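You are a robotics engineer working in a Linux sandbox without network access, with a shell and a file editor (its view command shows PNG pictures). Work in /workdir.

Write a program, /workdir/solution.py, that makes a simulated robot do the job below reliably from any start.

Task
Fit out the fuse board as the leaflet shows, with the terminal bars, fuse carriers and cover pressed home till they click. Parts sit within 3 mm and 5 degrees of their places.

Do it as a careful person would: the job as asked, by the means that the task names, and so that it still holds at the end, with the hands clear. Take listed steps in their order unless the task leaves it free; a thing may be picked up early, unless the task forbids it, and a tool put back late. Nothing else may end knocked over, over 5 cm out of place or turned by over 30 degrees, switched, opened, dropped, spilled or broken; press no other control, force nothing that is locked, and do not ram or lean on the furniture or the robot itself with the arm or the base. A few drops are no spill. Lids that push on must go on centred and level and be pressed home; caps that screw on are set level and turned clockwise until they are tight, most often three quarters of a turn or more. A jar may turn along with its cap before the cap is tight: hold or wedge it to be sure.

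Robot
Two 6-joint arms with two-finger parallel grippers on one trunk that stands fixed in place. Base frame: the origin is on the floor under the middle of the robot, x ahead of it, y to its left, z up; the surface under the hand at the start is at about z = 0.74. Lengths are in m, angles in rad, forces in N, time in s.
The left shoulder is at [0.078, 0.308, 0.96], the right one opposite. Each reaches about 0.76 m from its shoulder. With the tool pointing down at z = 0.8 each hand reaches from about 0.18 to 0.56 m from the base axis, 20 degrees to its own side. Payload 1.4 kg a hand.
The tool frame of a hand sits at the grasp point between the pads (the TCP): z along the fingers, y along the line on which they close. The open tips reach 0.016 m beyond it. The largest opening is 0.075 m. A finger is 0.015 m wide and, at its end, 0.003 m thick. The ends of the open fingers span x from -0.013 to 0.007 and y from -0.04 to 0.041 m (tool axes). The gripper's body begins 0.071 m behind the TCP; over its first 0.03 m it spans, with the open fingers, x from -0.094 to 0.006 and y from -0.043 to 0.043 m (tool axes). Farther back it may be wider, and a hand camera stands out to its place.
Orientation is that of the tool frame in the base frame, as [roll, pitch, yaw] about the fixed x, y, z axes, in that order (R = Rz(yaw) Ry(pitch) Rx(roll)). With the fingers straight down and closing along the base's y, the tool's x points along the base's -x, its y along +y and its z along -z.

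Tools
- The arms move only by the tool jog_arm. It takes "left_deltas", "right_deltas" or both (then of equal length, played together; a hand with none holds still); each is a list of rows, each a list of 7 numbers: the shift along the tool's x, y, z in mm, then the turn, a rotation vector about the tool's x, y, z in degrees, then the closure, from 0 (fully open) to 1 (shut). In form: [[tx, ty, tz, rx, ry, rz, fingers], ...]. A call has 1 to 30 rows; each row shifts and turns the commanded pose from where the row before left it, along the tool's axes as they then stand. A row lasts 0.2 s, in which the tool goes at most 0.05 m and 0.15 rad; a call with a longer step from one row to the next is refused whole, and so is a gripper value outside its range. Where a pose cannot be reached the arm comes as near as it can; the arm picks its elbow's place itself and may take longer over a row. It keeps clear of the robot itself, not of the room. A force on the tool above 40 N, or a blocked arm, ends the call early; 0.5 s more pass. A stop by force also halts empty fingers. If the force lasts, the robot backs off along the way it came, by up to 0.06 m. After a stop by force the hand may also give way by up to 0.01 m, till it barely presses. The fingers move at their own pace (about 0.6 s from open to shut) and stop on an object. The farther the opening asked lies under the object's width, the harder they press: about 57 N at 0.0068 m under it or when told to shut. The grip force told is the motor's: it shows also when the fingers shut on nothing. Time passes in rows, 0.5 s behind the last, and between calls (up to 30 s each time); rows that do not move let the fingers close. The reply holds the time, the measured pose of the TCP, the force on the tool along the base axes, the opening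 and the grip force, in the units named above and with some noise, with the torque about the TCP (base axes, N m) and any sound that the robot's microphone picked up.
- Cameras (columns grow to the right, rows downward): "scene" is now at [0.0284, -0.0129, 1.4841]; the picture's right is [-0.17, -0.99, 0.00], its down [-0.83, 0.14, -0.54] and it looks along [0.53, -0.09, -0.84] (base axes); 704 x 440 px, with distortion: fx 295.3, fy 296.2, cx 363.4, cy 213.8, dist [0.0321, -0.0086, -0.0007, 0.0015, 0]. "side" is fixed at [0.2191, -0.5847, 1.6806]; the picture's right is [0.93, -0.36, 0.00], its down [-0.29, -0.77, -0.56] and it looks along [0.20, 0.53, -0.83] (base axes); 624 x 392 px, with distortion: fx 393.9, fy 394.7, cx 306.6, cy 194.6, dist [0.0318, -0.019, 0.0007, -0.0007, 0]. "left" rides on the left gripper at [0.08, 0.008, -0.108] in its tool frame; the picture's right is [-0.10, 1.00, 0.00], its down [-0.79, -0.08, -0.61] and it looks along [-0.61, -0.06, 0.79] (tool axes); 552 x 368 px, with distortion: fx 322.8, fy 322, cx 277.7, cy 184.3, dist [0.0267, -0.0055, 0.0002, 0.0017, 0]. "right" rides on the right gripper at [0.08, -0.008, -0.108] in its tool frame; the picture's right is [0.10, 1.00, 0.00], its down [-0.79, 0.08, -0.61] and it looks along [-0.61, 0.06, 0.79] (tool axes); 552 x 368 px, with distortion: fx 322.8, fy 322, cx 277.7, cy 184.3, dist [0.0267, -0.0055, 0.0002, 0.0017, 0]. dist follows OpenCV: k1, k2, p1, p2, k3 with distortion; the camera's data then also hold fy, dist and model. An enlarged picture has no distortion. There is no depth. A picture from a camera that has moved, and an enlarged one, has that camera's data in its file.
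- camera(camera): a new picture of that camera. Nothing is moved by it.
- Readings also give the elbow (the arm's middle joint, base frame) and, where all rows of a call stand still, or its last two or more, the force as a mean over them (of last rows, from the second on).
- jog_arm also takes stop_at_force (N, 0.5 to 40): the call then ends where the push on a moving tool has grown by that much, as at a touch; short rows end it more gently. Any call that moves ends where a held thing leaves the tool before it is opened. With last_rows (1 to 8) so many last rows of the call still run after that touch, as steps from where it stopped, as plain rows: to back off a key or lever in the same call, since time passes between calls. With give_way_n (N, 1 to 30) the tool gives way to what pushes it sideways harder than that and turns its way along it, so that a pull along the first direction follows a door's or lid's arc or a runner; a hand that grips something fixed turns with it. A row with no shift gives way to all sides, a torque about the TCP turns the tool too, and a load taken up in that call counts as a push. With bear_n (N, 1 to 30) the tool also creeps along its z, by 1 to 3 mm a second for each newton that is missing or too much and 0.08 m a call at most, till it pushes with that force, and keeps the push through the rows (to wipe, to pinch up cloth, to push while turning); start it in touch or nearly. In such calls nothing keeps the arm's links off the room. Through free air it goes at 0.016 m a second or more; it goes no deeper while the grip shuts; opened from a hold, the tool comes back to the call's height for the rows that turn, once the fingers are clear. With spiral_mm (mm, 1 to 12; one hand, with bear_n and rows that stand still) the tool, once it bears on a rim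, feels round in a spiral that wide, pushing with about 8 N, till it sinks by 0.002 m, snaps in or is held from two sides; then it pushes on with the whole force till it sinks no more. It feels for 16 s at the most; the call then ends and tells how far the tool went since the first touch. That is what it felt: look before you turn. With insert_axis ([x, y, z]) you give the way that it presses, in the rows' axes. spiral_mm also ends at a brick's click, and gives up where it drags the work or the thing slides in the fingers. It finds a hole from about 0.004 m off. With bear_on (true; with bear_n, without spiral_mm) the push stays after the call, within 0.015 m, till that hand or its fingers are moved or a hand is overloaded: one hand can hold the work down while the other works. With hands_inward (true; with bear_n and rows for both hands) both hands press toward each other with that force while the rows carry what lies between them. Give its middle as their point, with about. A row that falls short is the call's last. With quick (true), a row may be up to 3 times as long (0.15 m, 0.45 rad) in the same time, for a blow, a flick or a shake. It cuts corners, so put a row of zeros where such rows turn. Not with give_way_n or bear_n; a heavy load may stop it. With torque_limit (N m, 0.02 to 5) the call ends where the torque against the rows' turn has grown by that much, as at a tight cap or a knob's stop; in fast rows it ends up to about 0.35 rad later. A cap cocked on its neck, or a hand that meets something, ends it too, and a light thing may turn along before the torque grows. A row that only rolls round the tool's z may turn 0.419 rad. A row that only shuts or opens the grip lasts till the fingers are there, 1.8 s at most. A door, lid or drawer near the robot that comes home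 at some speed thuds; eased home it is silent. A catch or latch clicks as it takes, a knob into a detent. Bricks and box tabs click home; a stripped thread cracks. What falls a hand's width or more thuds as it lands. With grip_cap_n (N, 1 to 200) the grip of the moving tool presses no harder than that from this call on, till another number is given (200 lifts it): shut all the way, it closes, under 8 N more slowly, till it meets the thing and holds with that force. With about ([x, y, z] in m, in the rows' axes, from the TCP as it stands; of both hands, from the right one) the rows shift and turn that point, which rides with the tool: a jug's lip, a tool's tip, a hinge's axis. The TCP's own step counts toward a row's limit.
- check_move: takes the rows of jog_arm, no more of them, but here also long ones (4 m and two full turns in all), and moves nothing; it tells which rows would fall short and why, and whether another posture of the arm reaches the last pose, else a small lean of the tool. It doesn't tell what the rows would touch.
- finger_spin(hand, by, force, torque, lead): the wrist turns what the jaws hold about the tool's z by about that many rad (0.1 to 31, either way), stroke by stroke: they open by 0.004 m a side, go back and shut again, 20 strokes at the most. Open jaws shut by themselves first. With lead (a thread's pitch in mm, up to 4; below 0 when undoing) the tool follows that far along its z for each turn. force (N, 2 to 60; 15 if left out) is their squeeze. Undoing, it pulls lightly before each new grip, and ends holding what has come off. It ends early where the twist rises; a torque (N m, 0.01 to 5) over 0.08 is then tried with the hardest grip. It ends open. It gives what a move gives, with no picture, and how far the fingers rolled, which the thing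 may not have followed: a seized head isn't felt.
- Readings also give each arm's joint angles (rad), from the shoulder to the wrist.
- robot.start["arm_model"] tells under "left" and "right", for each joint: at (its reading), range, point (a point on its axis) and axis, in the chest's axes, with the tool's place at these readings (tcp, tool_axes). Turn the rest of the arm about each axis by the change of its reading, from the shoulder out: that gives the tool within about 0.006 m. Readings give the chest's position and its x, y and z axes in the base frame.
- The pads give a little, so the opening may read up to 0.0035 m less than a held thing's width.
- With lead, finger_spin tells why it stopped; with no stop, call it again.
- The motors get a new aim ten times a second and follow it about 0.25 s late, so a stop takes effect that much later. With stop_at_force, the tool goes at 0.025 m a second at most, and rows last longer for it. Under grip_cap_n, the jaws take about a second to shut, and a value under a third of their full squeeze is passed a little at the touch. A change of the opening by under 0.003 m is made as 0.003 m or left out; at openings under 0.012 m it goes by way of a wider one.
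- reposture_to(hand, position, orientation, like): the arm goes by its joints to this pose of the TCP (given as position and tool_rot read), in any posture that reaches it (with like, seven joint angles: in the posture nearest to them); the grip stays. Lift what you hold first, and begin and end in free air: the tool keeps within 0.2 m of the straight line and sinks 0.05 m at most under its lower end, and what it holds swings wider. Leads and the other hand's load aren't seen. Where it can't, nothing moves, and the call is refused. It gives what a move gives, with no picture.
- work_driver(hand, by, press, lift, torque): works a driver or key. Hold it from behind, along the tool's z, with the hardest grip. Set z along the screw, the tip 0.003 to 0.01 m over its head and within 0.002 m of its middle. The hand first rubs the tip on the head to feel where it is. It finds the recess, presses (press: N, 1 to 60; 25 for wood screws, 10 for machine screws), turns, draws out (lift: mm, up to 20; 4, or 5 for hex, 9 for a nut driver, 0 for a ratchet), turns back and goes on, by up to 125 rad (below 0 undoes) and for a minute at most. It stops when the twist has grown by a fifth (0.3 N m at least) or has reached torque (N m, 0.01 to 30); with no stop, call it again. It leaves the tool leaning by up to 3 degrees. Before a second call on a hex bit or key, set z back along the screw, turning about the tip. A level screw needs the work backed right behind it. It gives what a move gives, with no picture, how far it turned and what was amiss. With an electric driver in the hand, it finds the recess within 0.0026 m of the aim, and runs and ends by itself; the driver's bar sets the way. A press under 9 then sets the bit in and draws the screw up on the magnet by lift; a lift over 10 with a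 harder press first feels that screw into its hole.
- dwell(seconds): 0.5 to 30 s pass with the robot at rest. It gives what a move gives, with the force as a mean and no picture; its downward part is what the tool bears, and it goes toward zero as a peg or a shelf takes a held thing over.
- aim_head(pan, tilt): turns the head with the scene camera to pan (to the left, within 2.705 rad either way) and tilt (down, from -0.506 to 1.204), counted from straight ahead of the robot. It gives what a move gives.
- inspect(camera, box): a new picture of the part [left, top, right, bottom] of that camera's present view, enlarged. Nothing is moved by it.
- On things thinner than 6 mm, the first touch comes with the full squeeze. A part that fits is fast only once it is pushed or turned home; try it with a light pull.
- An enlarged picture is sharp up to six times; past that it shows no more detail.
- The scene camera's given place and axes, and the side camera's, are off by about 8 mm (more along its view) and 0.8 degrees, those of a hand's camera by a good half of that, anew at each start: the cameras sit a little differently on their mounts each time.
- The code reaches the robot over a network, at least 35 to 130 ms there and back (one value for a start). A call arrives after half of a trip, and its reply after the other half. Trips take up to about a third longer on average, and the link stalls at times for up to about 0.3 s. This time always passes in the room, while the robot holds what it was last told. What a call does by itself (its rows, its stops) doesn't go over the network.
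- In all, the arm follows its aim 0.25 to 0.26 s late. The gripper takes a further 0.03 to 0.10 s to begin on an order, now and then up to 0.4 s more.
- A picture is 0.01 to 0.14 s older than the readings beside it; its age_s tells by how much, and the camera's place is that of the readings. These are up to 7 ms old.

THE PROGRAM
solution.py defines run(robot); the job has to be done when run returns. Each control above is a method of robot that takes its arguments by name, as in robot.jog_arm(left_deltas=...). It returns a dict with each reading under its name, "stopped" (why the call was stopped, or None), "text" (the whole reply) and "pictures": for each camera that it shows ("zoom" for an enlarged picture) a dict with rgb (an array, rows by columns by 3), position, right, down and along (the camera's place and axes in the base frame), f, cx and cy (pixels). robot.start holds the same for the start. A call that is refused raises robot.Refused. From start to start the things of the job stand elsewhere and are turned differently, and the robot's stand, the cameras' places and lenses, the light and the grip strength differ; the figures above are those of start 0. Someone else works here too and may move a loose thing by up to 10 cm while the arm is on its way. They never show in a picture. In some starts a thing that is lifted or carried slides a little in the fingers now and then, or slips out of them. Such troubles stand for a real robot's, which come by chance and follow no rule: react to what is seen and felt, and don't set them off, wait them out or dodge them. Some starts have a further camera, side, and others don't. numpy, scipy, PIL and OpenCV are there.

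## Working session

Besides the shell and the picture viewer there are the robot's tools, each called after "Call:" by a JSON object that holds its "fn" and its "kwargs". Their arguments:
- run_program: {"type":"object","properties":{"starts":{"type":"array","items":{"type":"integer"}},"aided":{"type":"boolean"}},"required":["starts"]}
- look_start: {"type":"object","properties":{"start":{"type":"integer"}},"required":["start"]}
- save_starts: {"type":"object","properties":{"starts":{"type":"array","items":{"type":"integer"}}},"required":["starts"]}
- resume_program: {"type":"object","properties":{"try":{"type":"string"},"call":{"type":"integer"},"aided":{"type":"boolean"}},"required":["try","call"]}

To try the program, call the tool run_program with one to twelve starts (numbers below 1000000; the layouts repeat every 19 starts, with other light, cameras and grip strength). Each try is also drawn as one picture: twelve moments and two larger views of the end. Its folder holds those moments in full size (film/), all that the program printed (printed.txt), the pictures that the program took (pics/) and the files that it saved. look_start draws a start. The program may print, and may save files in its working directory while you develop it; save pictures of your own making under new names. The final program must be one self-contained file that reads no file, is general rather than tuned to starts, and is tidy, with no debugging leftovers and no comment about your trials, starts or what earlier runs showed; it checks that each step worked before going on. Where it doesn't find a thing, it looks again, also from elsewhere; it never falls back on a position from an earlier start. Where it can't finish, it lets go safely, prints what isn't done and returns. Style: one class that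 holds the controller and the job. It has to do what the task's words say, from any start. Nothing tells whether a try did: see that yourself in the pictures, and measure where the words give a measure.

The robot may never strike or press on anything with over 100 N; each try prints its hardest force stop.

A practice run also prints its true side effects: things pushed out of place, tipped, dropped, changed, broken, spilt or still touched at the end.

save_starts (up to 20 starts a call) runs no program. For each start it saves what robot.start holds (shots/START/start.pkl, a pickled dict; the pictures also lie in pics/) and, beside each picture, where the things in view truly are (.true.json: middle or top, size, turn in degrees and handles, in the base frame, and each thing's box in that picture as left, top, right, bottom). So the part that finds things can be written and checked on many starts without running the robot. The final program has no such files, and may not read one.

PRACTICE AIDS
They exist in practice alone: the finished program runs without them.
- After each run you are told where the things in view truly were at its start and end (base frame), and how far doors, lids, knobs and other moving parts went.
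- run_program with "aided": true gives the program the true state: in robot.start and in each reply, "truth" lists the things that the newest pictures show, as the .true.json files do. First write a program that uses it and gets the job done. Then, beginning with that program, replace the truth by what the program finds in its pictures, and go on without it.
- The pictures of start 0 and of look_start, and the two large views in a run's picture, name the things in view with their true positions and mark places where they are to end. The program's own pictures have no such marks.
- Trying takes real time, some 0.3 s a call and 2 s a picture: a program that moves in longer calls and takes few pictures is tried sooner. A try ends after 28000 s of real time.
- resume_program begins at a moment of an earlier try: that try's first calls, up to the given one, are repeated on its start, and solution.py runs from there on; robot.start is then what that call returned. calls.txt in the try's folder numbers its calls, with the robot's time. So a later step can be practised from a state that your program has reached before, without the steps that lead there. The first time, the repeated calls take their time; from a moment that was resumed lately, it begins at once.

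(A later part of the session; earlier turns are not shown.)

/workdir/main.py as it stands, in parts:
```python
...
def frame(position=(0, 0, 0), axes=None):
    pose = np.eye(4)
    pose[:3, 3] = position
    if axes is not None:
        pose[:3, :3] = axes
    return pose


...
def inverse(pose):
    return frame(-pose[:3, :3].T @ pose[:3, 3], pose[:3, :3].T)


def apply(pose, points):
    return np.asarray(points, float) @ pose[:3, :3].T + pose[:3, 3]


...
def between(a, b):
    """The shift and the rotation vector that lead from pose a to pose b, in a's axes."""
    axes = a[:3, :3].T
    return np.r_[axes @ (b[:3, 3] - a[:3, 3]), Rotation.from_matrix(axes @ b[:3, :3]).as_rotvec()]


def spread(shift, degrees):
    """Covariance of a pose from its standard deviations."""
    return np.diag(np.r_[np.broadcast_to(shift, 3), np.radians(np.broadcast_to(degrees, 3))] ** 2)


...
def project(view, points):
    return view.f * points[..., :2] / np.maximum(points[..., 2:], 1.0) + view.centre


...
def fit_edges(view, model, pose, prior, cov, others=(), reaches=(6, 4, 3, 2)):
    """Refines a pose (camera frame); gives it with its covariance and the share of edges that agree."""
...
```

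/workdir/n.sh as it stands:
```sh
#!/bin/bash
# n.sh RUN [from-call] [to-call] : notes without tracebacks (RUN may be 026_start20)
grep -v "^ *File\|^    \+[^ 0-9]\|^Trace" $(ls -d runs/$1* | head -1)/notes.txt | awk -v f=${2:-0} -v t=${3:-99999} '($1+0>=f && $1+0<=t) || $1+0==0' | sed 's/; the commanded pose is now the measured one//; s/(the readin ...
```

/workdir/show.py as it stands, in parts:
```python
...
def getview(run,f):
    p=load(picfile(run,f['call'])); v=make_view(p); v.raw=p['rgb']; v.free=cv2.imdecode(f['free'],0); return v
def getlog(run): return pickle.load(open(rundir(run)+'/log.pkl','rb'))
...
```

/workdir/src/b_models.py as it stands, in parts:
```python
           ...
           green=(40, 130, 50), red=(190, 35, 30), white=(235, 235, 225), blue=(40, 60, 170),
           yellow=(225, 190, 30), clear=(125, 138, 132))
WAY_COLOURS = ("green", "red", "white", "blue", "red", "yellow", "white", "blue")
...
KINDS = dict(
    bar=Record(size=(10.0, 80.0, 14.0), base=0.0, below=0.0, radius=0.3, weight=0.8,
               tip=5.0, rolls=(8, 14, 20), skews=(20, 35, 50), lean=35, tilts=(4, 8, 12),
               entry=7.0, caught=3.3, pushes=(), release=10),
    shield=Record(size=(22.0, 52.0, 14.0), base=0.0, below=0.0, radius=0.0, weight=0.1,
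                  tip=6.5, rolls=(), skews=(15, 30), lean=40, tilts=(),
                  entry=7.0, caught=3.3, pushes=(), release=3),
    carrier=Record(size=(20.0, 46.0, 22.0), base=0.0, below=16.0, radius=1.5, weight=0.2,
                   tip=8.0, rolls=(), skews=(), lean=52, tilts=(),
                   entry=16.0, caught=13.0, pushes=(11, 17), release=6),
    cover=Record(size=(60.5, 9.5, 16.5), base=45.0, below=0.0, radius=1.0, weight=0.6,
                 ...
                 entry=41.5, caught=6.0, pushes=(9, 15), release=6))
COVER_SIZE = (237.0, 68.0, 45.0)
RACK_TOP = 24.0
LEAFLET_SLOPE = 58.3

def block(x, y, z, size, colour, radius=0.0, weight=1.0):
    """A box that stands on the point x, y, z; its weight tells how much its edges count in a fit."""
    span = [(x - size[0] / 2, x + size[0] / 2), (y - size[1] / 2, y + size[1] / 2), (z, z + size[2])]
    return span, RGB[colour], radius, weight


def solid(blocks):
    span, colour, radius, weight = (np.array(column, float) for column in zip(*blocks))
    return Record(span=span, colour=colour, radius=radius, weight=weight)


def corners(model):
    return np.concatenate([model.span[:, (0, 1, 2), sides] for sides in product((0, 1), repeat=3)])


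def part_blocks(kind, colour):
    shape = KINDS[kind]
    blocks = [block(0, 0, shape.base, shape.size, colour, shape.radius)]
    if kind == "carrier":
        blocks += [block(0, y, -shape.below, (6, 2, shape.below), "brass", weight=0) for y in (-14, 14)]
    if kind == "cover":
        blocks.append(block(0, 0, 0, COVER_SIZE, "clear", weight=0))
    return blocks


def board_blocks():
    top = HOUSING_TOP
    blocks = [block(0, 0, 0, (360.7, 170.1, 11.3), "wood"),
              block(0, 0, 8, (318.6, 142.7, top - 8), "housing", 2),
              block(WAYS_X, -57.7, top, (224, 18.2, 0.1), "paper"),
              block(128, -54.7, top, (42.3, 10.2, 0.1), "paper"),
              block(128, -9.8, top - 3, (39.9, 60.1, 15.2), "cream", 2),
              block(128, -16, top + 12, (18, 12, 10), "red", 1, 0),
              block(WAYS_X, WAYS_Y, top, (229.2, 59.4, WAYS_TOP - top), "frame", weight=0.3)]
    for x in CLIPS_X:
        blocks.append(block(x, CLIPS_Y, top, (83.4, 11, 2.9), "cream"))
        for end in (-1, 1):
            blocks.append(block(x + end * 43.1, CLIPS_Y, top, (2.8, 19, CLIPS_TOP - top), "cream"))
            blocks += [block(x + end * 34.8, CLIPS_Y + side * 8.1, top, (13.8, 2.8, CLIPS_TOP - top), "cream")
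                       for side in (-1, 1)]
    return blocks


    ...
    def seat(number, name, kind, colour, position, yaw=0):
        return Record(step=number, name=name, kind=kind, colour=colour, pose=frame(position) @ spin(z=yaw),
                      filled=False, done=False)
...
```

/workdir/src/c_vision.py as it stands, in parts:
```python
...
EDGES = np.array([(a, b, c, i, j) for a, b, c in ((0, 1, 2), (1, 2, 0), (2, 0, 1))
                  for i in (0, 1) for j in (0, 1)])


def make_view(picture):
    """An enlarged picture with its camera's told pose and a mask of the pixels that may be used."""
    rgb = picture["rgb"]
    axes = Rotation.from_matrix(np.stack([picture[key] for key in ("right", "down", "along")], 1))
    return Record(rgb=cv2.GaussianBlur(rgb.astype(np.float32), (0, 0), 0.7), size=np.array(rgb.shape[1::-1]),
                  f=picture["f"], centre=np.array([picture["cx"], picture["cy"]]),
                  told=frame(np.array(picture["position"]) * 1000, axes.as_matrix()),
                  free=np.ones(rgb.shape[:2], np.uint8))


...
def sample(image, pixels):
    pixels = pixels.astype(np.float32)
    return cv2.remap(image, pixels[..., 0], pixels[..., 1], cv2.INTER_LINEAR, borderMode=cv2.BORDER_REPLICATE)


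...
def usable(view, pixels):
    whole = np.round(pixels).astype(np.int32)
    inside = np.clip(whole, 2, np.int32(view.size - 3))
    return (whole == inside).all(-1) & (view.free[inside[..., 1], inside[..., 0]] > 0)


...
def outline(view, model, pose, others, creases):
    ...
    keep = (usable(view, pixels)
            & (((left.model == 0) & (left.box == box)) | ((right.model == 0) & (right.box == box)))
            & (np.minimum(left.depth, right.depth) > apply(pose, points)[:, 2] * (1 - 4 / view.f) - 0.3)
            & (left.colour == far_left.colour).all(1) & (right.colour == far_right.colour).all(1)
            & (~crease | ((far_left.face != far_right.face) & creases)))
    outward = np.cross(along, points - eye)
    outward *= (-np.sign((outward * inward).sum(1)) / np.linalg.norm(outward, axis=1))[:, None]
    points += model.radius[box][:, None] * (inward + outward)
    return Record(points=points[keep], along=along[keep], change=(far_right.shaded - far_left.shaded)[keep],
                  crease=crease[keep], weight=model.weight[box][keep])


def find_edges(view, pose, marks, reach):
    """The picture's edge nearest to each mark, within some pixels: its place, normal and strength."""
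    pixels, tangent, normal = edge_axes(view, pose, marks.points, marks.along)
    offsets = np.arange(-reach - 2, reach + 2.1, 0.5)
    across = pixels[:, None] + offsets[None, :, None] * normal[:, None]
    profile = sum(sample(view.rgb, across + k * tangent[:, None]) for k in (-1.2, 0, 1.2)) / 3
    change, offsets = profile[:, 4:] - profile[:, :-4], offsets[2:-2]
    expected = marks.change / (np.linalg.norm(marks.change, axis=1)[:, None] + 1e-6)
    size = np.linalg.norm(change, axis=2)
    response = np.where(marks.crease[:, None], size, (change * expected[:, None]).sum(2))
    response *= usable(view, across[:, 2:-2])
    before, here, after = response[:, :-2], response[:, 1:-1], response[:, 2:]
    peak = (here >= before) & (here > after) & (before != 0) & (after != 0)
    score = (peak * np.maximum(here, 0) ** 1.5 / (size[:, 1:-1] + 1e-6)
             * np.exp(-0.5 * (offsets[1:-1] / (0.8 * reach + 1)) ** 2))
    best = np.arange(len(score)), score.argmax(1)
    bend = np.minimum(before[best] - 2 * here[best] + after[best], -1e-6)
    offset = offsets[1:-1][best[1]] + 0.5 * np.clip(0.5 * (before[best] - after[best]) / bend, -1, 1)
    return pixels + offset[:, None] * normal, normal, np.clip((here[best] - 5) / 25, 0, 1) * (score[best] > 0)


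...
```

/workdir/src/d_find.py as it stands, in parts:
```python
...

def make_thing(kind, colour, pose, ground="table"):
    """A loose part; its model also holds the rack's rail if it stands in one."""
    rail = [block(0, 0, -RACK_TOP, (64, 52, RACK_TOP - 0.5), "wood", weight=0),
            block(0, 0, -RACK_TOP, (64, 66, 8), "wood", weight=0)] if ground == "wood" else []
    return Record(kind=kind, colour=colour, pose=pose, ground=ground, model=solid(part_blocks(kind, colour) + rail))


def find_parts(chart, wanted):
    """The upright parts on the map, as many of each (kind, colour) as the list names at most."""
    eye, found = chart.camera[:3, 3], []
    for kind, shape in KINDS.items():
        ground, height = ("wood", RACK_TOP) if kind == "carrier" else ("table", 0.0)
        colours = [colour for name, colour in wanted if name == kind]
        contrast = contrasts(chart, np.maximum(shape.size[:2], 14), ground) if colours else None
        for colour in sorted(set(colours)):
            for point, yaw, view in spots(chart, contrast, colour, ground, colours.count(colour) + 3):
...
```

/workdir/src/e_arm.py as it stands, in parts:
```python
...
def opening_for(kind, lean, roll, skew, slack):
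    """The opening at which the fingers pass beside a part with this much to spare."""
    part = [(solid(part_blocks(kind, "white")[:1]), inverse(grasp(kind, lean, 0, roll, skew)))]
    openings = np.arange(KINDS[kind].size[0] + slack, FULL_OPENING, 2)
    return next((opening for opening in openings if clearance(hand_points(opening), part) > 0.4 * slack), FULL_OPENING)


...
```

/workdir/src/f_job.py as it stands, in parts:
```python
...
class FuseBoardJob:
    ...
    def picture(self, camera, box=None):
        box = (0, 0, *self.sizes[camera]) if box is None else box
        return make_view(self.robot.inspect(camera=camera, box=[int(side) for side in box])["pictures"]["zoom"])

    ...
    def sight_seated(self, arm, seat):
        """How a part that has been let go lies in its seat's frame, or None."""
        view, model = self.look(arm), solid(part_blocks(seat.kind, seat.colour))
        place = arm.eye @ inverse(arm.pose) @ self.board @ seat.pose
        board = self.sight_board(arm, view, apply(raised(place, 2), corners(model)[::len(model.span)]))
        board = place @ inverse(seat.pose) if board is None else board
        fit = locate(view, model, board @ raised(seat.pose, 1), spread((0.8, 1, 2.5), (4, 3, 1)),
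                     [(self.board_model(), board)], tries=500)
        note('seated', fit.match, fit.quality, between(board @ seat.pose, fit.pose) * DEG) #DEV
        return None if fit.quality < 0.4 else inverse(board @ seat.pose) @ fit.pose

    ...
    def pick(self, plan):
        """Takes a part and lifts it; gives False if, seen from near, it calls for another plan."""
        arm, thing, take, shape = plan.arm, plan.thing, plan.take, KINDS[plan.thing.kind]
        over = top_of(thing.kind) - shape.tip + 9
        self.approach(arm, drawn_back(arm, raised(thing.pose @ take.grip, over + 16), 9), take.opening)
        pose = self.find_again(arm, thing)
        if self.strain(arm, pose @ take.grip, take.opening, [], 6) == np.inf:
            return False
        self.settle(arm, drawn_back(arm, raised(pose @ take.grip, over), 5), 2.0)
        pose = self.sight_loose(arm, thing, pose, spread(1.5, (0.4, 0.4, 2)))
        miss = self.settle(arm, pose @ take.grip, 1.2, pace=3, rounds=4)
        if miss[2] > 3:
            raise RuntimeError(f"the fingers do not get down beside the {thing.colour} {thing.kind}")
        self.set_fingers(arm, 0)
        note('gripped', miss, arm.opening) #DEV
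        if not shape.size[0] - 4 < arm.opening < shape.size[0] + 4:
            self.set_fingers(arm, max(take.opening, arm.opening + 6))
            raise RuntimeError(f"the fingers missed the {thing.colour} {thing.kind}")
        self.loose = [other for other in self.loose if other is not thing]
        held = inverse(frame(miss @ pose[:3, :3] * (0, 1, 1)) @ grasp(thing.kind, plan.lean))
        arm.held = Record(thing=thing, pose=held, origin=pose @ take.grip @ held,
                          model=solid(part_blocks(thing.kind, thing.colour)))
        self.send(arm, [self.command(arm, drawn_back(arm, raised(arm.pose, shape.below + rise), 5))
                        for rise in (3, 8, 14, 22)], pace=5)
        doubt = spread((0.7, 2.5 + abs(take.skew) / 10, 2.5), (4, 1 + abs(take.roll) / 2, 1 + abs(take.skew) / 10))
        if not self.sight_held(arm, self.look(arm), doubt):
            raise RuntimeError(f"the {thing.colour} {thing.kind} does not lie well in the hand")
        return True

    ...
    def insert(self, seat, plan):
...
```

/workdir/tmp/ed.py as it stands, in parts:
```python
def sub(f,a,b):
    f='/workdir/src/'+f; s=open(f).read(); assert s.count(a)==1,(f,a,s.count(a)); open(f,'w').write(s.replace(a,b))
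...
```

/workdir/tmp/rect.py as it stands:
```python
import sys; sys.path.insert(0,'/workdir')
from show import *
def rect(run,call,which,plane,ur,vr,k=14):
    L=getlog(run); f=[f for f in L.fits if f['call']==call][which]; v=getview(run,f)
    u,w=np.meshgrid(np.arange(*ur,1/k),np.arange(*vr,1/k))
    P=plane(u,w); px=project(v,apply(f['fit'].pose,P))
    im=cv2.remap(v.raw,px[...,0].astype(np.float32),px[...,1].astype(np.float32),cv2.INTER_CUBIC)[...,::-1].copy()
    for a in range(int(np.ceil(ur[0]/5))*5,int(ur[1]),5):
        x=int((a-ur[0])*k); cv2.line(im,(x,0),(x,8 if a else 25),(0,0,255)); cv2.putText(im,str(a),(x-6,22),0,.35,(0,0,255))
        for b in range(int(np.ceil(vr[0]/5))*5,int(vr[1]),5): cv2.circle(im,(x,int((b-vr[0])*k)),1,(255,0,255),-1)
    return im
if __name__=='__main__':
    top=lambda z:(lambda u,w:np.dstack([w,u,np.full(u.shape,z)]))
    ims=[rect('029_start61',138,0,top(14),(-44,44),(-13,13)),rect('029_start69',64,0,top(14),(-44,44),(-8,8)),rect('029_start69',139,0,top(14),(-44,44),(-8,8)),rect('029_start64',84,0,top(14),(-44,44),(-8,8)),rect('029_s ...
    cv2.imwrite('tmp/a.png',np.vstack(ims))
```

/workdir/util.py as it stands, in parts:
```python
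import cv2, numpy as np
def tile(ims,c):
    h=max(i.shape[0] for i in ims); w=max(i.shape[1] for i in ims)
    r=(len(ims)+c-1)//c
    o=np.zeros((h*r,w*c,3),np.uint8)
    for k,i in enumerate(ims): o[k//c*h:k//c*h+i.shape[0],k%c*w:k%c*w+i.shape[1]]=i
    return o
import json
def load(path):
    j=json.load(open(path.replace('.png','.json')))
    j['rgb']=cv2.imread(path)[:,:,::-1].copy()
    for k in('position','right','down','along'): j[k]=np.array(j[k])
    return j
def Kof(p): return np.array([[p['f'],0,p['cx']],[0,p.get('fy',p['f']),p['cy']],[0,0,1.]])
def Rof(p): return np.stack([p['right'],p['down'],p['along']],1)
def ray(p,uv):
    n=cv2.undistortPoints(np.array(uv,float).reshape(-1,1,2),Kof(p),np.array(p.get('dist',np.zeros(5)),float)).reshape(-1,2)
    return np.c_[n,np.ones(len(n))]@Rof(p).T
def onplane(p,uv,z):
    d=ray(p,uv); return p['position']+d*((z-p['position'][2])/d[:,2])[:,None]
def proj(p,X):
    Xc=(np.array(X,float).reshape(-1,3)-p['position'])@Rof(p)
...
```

```bash
cd /workdir
cat > tmp/eps.py <<'E'
import sys; sys.path.insert(0,'/workdir')
from show import *
import os
def episodes(prefix):
    """pick episodes: dict(run, head, kind, colour, loose=[fits], held=[fits], board=[fits], seated=[...])"""
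    out=[]
    for d in sorted(glob.glob(f'/workdir/runs/{prefix}*')):
        run=os.path.basename(d); L=getlog(run); heads=[(i,l) for i,l in enumerate(L.lines) if ' == ' in l]
        for (i,l),(j,_) in zip(heads,heads[1:]+[(10**9,'')]):
            w=l.split(); kind='bar' if ('bar' in w or 'relay' in w or 'drag' in w) else 'shield' if 'shield' in w else 'carrier' if 'carrier' in w else 'cover'
            e=dict(run=run,head=l,kind=kind,colour=w[3] if kind in('shield','carrier') else 'brass' if kind=='bar' else 'brown',loose=[],held=[],board=[],seated=[],lines=L.lines[i:j],push='push' in w)
            for f in L.fits:
                if i<f['line']<=j and f['line']<len(L.lines):
                    t=L.lines[f['line']].split()[2]
                    if t in e and not(t=='held' and e[t] and e[t][-1]['call']==f['call']): e[t].append(f)
            out.append(e)
    return out
_c={}
def view(e,f):
    return getview(e['run'],f)
E
cat > tmp/cal1.py <<'E'
from eps import *
np.set_printoptions(precision=2,suppress=True,linewidth=200)
E=[e for e in episodes('029') if e['kind']=='carrier' and e['held'] and e['colour']!='white']
V=[(e,e['held'][0],view(e,e['held'][0])) for e in E]
print(len(V))
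for h,r,ln in [(22,1.5,46),(21,1.5,46),(20,1.5,46),(19,1.5,46),(18,1.5,46),(20,2,46),(20,1,46),(20,2.5,46)]:
    D=[];Q=[]
    for e,f,v in V:
        m=solid([block(0,0,22-h,(20,ln,h),e['colour'],r)]+[block(0,y,-16,(6,2,38-h),'brass',weight=0) for y in(-14,14)])
        fit=fit_edges(v,m,f['fit'].pose,f['prior'],2*f['cov'],f['others'],(4,3,2,2))
        D.append(between(f['prior'],fit.pose)*[1,1,1,57.3,57.3,57.3]);Q.append(fit.quality)
    D=np.array(D); print(h,r,ln,np.median(D,0),1.48*np.median(abs(D-np.median(D,0)),0),np.mean(Q).round(2))
E
cd tmp && python3 cal1.py
```

```text
20
22 1.5 46 [-0.35 -0.08  0.92 -1.88 -0.15 -0.2 ] [0.18 1.28 1.25 1.45 0.12 0.2 ] 0.81
21 1.5 46 [-0.3  -0.01  0.59 -0.94 -0.24 -0.15] [0.2  1.2  1.33 0.87 0.18 0.2 ] 0.9
20 1.5 46 [-0.33 -0.57  0.41  0.11 -0.24 -0.16] [0.12 1.12 0.74 0.71 0.25 0.21] 0.86
19 1.5 46 [-0.31 -0.71  0.32  0.93 -0.22 -0.17] [0.13 1.26 0.98 1.25 0.15 0.24] 0.89
18 1.5 46 [-0.29 -0.42  0.19  0.57 -0.17 -0.18] [0.18 0.74 0.68 1.48 0.2  0.2 ] 0.76
20 2 46 [-0.33 -0.59  0.2   0.4  -0.23 -0.17] [0.17 1.05 0.84 0.94 0.22 0.18] 0.81
20 1 46 [-0.32 -0.24  0.11 -0.06 -0.24 -0.15] [0.11 1.3  0.92 0.69 0.17 0.25] 0.86
20 2.5 46 [-0.31 -0.58  0.1   0.11 -0.22 -0.17] [0.26 1.11 0.87 1.58 0.17 0.21] 0.82
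```

```bash
cd /workdir/tmp && cat > cal2.py <<'E'
from eps import *
np.set_printoptions(precision=2,suppress=True,linewidth=200)
E=[e for e in episodes('029') if e['kind']=='shield' and len(e['held'])>2]
V=[(e,[(f,view(e,f)) for f in (e['held'][0],e['held'][2])]) for e in E]
print(len(V))
for g in (1,1.5,2.2):
  for blur in (0.7,):
    D=[];F=[];runs=[]
    for e,fv in V:
        p=[]
        for f,v in fv:
            v.rgb=cv2.GaussianBlur(((v.raw/255.)**g*255*(0.5**(1-g))/g).astype(np.float32),(0,0),blur)
            p.append(fit_edges(v,f['model'],f['fit'].pose,fv[0][0]['prior'],4*fv[0][0]['cov'],f['others'],(3,2,2)).pose)
        D.append(between(*p)*[1,1,1,57.3,57.3,57.3]);F.append(between(fv[0][0]['prior'],p[0])*[1,1,1,57.3,57.3,57.3]);runs.append(e['run'])
    D=np.array(D);F=np.array(F);runs=np.array(runs); print(g,blur,np.median(D,0),1.48*np.median(abs(D-np.median(D,0)),0),'first',np.median(F,0),1.48*np.median(abs(F-np.median(F,0)),0))
    print('    ',[np.median(D[runs==r],0)[1].round(1) for r in sorted(set(runs))],[np.median(F[runs==r],0)[1].round(1) for r in sorted(set(runs))])
E
python3 cal2.py; cd ..; python3 show.py 029_start66 249,266,272,289 4 200,20,360,220 2.8 2>&1 | tail -1;  ./n.sh 029_start66 249 295 | grep held | cut -c1-30
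```

```text
40
1 0.7 [-0.09 -1.27  0.95 -0.08 -0.02 -0.08] [0.12 0.75 1.04 0.7  0.16 0.14] first [ 0.21  0.08 -0.17  0.34  0.09 -0.04] [0.13 1.04 0.38 0.43 0.15 0.15]
     [np.float64(-1.4), np.float64(-1.2), np.float64(-0.9), np.float64(-1.8), np.float64(-1.7)] [np.float64(0.2), np.float64(0.8), np.float64(-0.6), np.float64(0.3), np.float64(-0.1)]
1.5 0.7 [-0.02 -0.73  0.51  0.02 -0.   -0.11] [0.08 0.53 0.9  0.79 0.15 0.12] first [ 0.18 -0.21  0.06  0.28  0.08 -0.01] [0.1  1.06 0.43 0.39 0.16 0.14]
     [np.float64(-1.0), np.float64(-0.6), np.float64(-0.4), np.float64(-1.0), np.float64(-0.9)] [np.float64(-0.2), np.float64(0.3), np.float64(-0.9), np.float64(0.2), np.float64(-0.6)]
2.2 0.7 [ 0.02 -0.03  0.1   0.14 -0.01 -0.09] [0.09 0.41 0.64 0.62 0.15 0.16] first [ 0.16 -0.73  0.19  0.27  0.12  0.  ] [0.12 0.87 0.51 0.38 0.19 0.14]
     [np.float64(-0.1), np.float64(0.2), np.float64(0.1), np.float64(-0.4), np.float64(0.0)] [np.float64(-0.6), np.float64(0.0), np.float64(-0.9), np.float64(0.0), np.float64(-1.0)]
ValueError: 249 is not in list
 258   548 held 0.89 1.00 [0.3
 263   555 held 0.90 0.68 [0.2
 263   555 held 0.91 1.00 [-0.
 265   558 held 0.90 0.81 [0.0
 281   585 held 0.64 0.98 [0.1
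 286   595 held 0.89 1.00 [-0.
 288   598 held 0.89 1.00 [0.0
```

```bash
cd /workdir && ./n.sh 029_start69 884 945 | grep "loose\|held\|gripp" | cut -c1-70; ./n.sh 029_start64 580 600 | grep "loose\|held\|gripp" | cut -c1-70
```

```text
 890  1839 loose 0.71 0.97 [-2.6 -5.5 -4.0 0.2 0.0 1.5]
 892  1842 loose 0.65 0.98 [-1.5 -1.2 -0.5 0.2 -0.1 -0.1]
 894  1847 gripped [0.5 0.3 0.4] 19.10
 896  1850 held 0.56 0.71 [-0.4 -3.8 -2.3 0.9 -0.3 -0.1]
 896  1850 held 0.82 0.89 [-0.3 -5.8 1.2 -9.7 -0.4 -0.4]
 900  1859 held 0.80 0.83 [-0.0 -0.2 0.0 -0.2 0.0 -0.0]
 903  1864 held 0.78 0.81 [-0.0 0.2 -0.1 -0.0 0.0 -0.0]
 913  1885 loose 0.79 0.66 [-3.5 -0.7 -1.5 0.1 0.0 -0.3]
 916  1889 loose 0.77 0.69 [0.2 -0.6 0.0 0.0 0.0 0.4]
 918  1894 gripped [0.3 0.3 0.4] 19.00
 920  1897 held 0.56 0.92 [-0.4 1.7 -1.3 1.7 -0.2 -0.3]
 924  1904 held 0.77 0.75 [-0.2 -0.6 0.1 0.4 -0.1 -0.1]
 924  1904 held 0.85 0.90 [0.3 -5.2 4.2 -7.4 -0.2 0.5]
 927  1909 held 0.72 0.92 [0.1 -0.2 0.4 0.0 0.0 0.0]
 933  1922 held 0.65 0.63 [-0.0 0.1 -0.0 0.1 0.0 -0.0]
 933  1922 held 0.68 0.81 [0.0 2.5 -1.2 1.3 0.1 -0.1]
 936  1927 held 0.73 0.82 [-0.2 -0.9 0.5 -0.3 0.0 -0.1]
 583  1188 loose 0.71 1.00 [0.8 -4.3 -3.4 0.2 -0.2 -0.5]
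 585  1190 loose 0.71 1.00 [0.2 -1.9 0.4 0.2 0.0 -0.4]
 588  1197 gripped [0.7 -0.9 1.1] 19.30
 590  1200 held 0.59 0.70 [-0.4 -1.0 2.8 5.9 -0.1 -0.2]
 590  1200 held 0.78 0.89 [-0.4 -4.0 0.1 -5.3 -0.2 -0.3]
 594  1209 held 0.73 0.93 [-0.3 -0.7 -0.0 -0.1 -0.1 -0.1]
 597  1214 held 0.74 0.89 [-0.1 -0.2 0.0 -0.2 -0.1 -0.0]
```

```bash
cd /workdir && python3 show.py 029_start69 892,896,903,916,920,927,936,1004 4 170,40,390,270 2 2>&1 | tail -1; ./n.sh 029_start69 1001 1006 | grep board
```

```text
1004  2054 board 0.82 0.45 [-0.3 -0.6 -2.1 -0.3 -0.0 0.1] [0.2 0.2 0.3 0.1 0.2 0.1]
```

View /workdir/tmp/a.png

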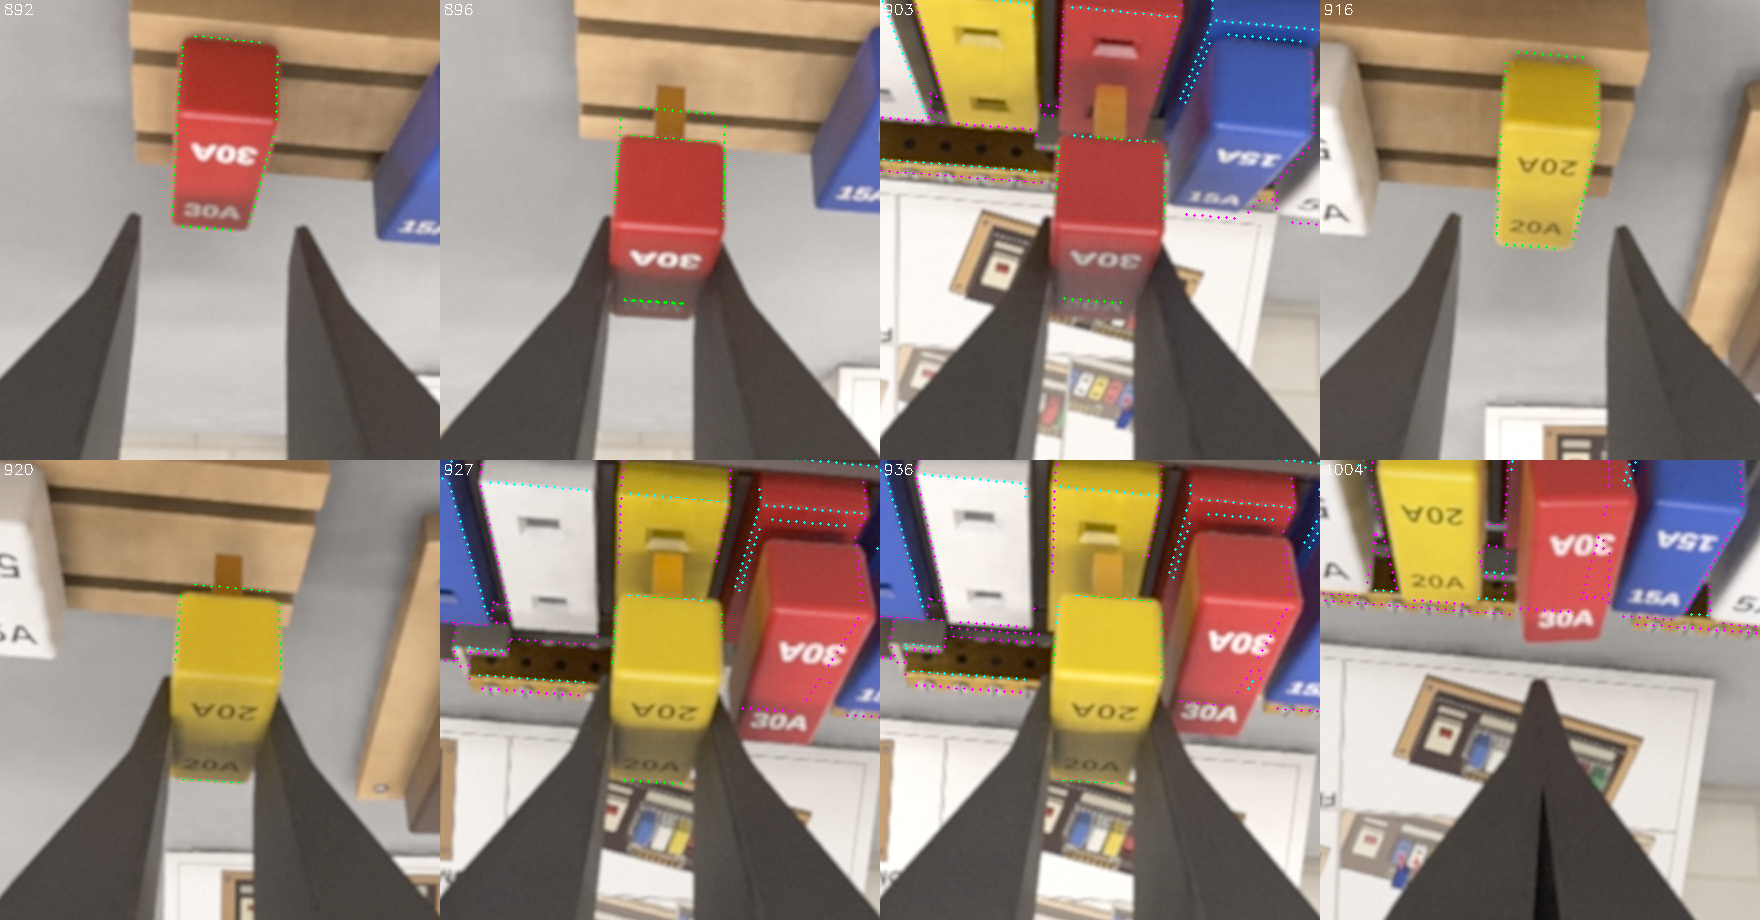

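```bash
cd /workdir/tmp && cat > cal3.py <<'E'
from eps import *
from rect import rect
E=[e for e in episodes('029') if e['kind']=='carrier' and e['held'] and e['colour']!='white']
ims=[]
def rectv(v,pose,plane,ur,vr,k=9):
    u,w=np.meshgrid(np.arange(*ur,1/k),np.arange(*vr,1/k))
    px=project(v,apply(pose,plane(u,w)))
    im=cv2.remap(v.raw,px[...,0].astype(np.float32),px[...,1].astype(np.float32),cv2.INTER_CUBIC)[...,::-1].copy()
    im=(255*(im/255.)**.7).astype(np.uint8)
    for a in range(int(np.ceil(ur[0]/5))*5,int(ur[1]),5):
        x=int((a-ur[0])*k); cv2.putText(im,str(a),(x-6,12),0,.3,(255,0,0))
        for b in range(int(np.ceil(vr[0]/5))*5,int(vr[1]),5):
            cv2.circle(im,(x,int((b-vr[0])*k)),1,(255,0,255),-1); cv2.putText(im,str(b),(0,int((b-vr[0])*k)+3),0,.3,(255,0,0))
    return im
for e in E[::3][:6]:
    f=e['held'][0]; v=view(e,f)
    m=solid([block(0,0,2,(20,46,20),e['colour'],1.5)])
    fit=fit_edges(v,m,f['prior'],f['prior'],spread(1,.7),f['others'],(5,4,3,2,2))
    s=np.sign(inverse(fit.pose)[1,3])
    ims.append(rectv(v,fit.pose,lambda u,w:np.dstack([u,np.full(u.shape,15*s),w]),(-14,14),(-20,6),10))
a=np.hstack(ims); ims=[]
for e in [e for e in E if e['run'].endswith(('64','69'))][3:][:6]:
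    f=e['loose'][1]; v=view(e,f)
    m=solid([block(0,0,2,(20,46,20),e['colour'],1.5)])
    fit=fit_edges(v,m,f['fit'].pose,f['prior'],spread(2,.5),[],(3,2,2))
    s=np.sign(inverse(fit.pose)[1,3])
    ims.append(rectv(v,fit.pose,lambda u,w:np.dstack([u*s,w*s,np.full(u.shape,2.)]),(-20,20),(-40,50),7))
b=np.hstack(ims)
cv2.imwrite('a.png',np.vstack([a[:,:min(a.shape[1],b.shape[1])],b[:,:min(a.shape[1],b.shape[1])]]))
E
python3 cal3.py
```

```text
(no output)
```

View /workdir/tmp/a.png

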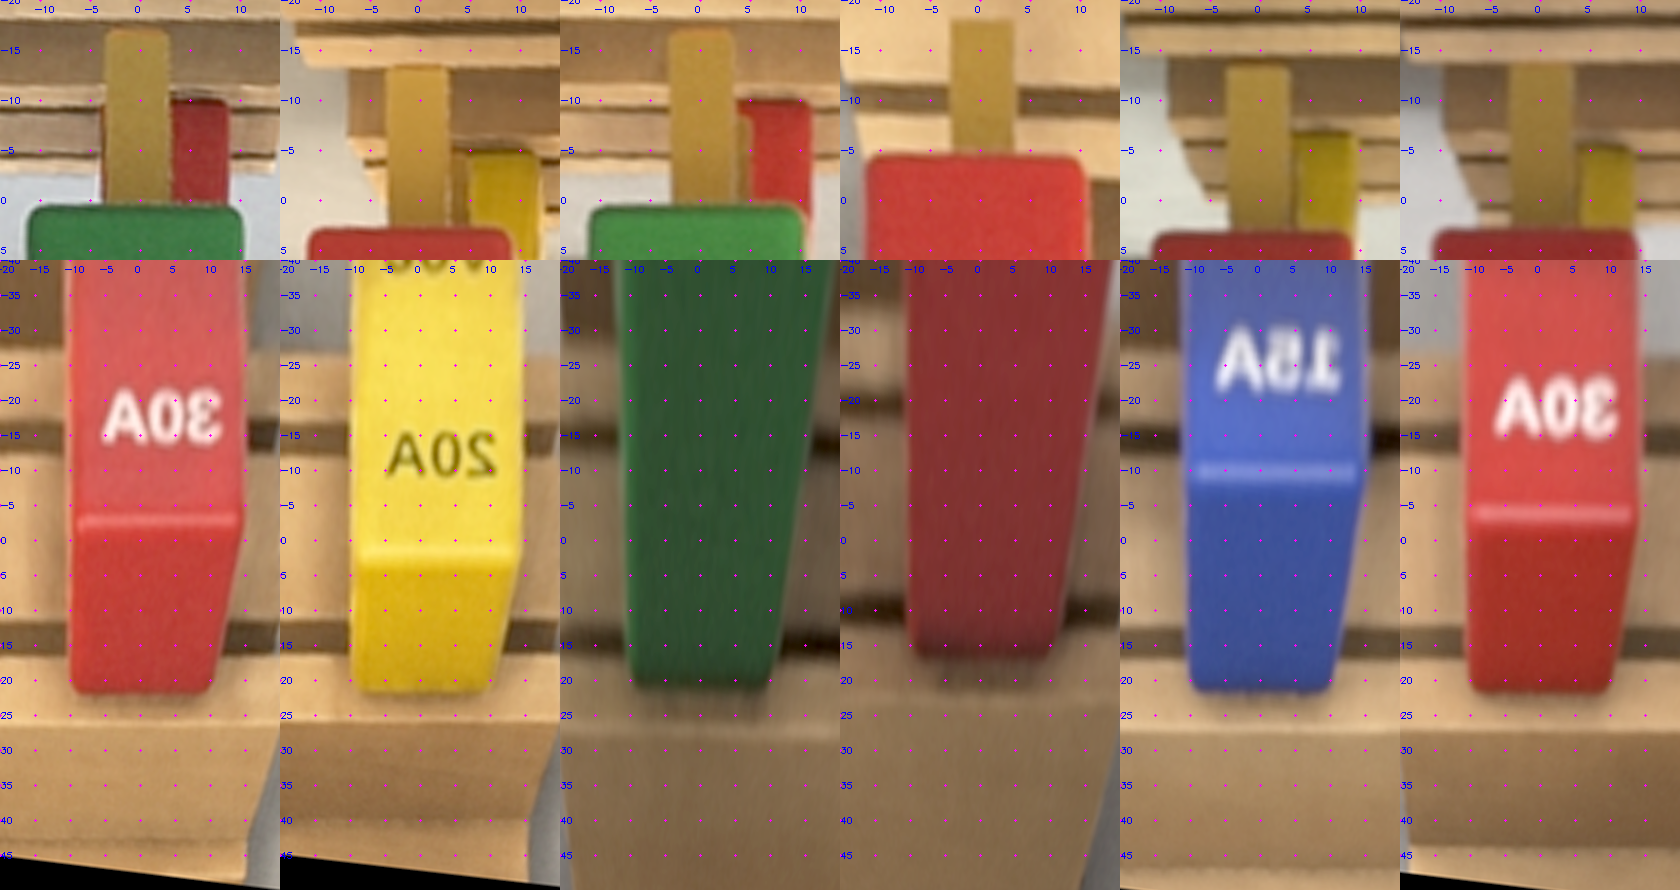

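```bash
cd /workdir && cp -r src tmp/src_029 && cat tmp/ed.py && cat > tmp/e1.py <<'E'
from ed import *
sub('b_models.py','''yellow=(225, 190, 30), clear=(125, 138, 132))''','''yellow=(225, 190, 30), clear=(125, 138, 132), steel=(170, 165, 160))''')
sub('b_models.py','''size=(20.0, 46.0, 22.0), base=0.0, below=16.0, radius=1.5, weight=0.2,
                   tip=8.0,''','''size=(20.0, 46.0, 20.0), base=0.0, below=18.0, radius=1.5, weight=0.2,
                   tip=6.0,''')
sub('b_models.py','entry=16.0, caught=13.0','entry=18.0, caught=13.0')
sub('b_models.py','RACK_TOP = 24.0','RACK_TOP = 26.0')
block('b_models.py','def solid(blocks)','def corners','''def solid(blocks, grooves=()):
    """A model made of boxes; grooves are points on dark lines that run along its x."""
    span, colour, radius, weight = (np.array(column, float) for column in zip(*blocks))
    return Record(span=span, colour=colour, radius=radius, weight=weight, grooves=np.reshape(grooves, (-1, 3)))


''')
block('b_models.py','def part_blocks','def board_blocks','''def part_model(kind, colour, racked=False):
    """A part's model, with the stretch of rack that it stands in if it is racked."""
    shape, grooves = KINDS[kind], []
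    blocks = [block(0, 0, shape.base, shape.size, colour, shape.radius)]
    if kind == "bar":
        blocks += [block(0, y, shape.size[2], (5.3, 5.3, 1), "steel", weight=0) for y in SCREWS_Y]
        grooves = list(product((-1.5, 0, 1.5), SCREWS_Y, [shape.size[2] + 1.1]))
    if kind == "carrier":
        blocks += [block(0, y, -shape.below, (6, 2, shape.below), "brass") for y in BLADES_Y]
    if kind == "cover":
        blocks.append(block(0, 0, 0, COVER_SIZE, "clear", weight=0))
    if racked:
        blocks += [block(0, 0, -RACK_TOP, (64, 53, RACK_TOP - 0.2), "wood", weight=0),
                   block(0, 0, -RACK_TOP, (64, 66, 8), "wood", weight=0),
                   *(block(0, y, -0.2, (64, 4.5, 0.1), "housing", weight=0) for y in BLADES_Y)]
    return solid(blocks, grooves)


''')
sub('b_models.py','COVER_SIZE = (237.0, 68.0, 45.0)\n','COVER_SIZE = (237.0, 68.0, 45.0)\nSCREWS_Y, BLADES_Y = range(-33, 34, 11), (-14, 14)\n')
block('d_find.py','def make_thing','def find_parts','''def make_thing(kind, colour, pose, ground="table"):
    return Record(kind=kind, colour=colour, pose=pose, ground=ground, model=part_model(kind, colour, ground == "wood"))


''')
sub('e_arm.py','''[(solid(part_blocks(kind, "white")[:1]), inverse(''','''[(solid([block(0, 0, KINDS[kind].base, KINDS[kind].size, "white")]), inverse(''')
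sub('f_job.py','solid(part_blocks(seat.kind, seat.colour))','part_model(seat.kind, seat.colour)')
sub('f_job.py','solid(part_blocks(thing.kind, thing.colour))','part_model(thing.kind, thing.colour)')
# vision
sub('c_vision.py','''    rgb = picture["rgb"]
''','''    rgb = picture["rgb"].astype(np.float32)
''')
sub('c_vision.py','''    return Record(rgb=cv2.GaussianBlur(rgb.astype(np.float32), (0, 0), 0.7), size=np.array(rgb.shape[1::-1]),
''','''    return Record(rgb=cv2.GaussianBlur(rgb, (0, 0), 0.7), light=cv2.GaussianBlur((rgb / 255) ** GAMMA, (0, 0), 0.7),
                  size=np.array(rgb.shape[1::-1]),
''')
sub('c_vision.py','''for i in (0, 1) for j in (0, 1)])
''','''for i in (0, 1) for j in (0, 1)])
GAMMA = 2.2    # edges are placed in linear light, where blur does not shift them
''')
sub('c_vision.py','''    return Record(points=points[keep], along=along[keep], change=(far_right.shaded - far_left.shaded)[keep],
                  crease=crease[keep], weight=model.weight[box][keep])
''','''    grooves = model.grooves[usable(view, project(view, apply(pose, model.grooves))) & (eye[2] > model.grooves[:, 2])]
    ones = np.ones(len(grooves))
    return Record(points=np.r_[points[keep], grooves], along=np.r_[along[keep], np.outer(ones, (1, 0, 0))],
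                  change=np.r_[(far_right.shaded - far_left.shaded)[keep], 0 * grooves],
                  crease=np.r_[crease[keep], ones == 0], weight=np.r_[model.weight[box][keep], ones],
                  groove=np.r_[np.zeros(keep.sum(), bool), ones == 1])
''')
sub('c_vision.py','''    profile = sum(sample(view.rgb, across + k * tangent[:, None]) for k in (-1.2, 0, 1.2)) / 3
    change, offsets = profile[:, 4:] - profile[:, :-4], offsets[2:-2]
''','''    profile = sum(sample(view.light, across + k * tangent[:, None]) for k in (-1.2, 0, 1.2)) / 3
    profile *= 255 / GAMMA * (profile.mean(1, keepdims=True) + 0.003) ** (1 / GAMMA - 1)
    change, offsets = profile[:, 4:] - profile[:, :-4], offsets[2:-2]
    hollow = (profile[:, 4:] + profile[:, :-4] - 2 * profile[:, 2:-2]).sum(2)
''')
sub('c_vision.py','''    size = np.linalg.norm(change, axis=2)
    response = np.where(marks.crease[:, None], size, (change * expected[:, None]).sum(2))
''','''    size = np.where(marks.groove[:, None], hollow, np.linalg.norm(change, axis=2))
    response = np.where((marks.crease | marks.groove)[:, None], size, (change * expected[:, None]).sum(2))
''')
sub('c_vision.py','/ (size[:, 1:-1] + 1e-6)','/ (np.abs(size[:, 1:-1]) + 1e-6)')
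E
cd tmp && python3 e1.py && cd .. && python3 build.py && sed -i 's/^def getlog(run): .*/def getlog(run):\n    L=pickle.load(open(rundir(run)+"\/log.pkl","rb"))\n    for f in L.fits:\n        for m in [f["model"]]+[o[0] for o in f["others"]]:\n            if not hasattr(m,"grooves"): m.grooves=np.zeros((0,3))\n    return L/' show.py && grep -n "part_blocks" src/*.py
```

```text
def sub(f,a,b):
    f='/workdir/src/'+f; s=open(f).read(); assert s.count(a)==1,(f,a,s.count(a)); open(f,'w').write(s.replace(a,b))
def block(f,a,b,new):
    f='/workdir/src/'+f; s=open(f).read(); i=s.index(a); j=s.index(b,i+1); open(f,'w').write(s[:i]+new+s[j:])
```

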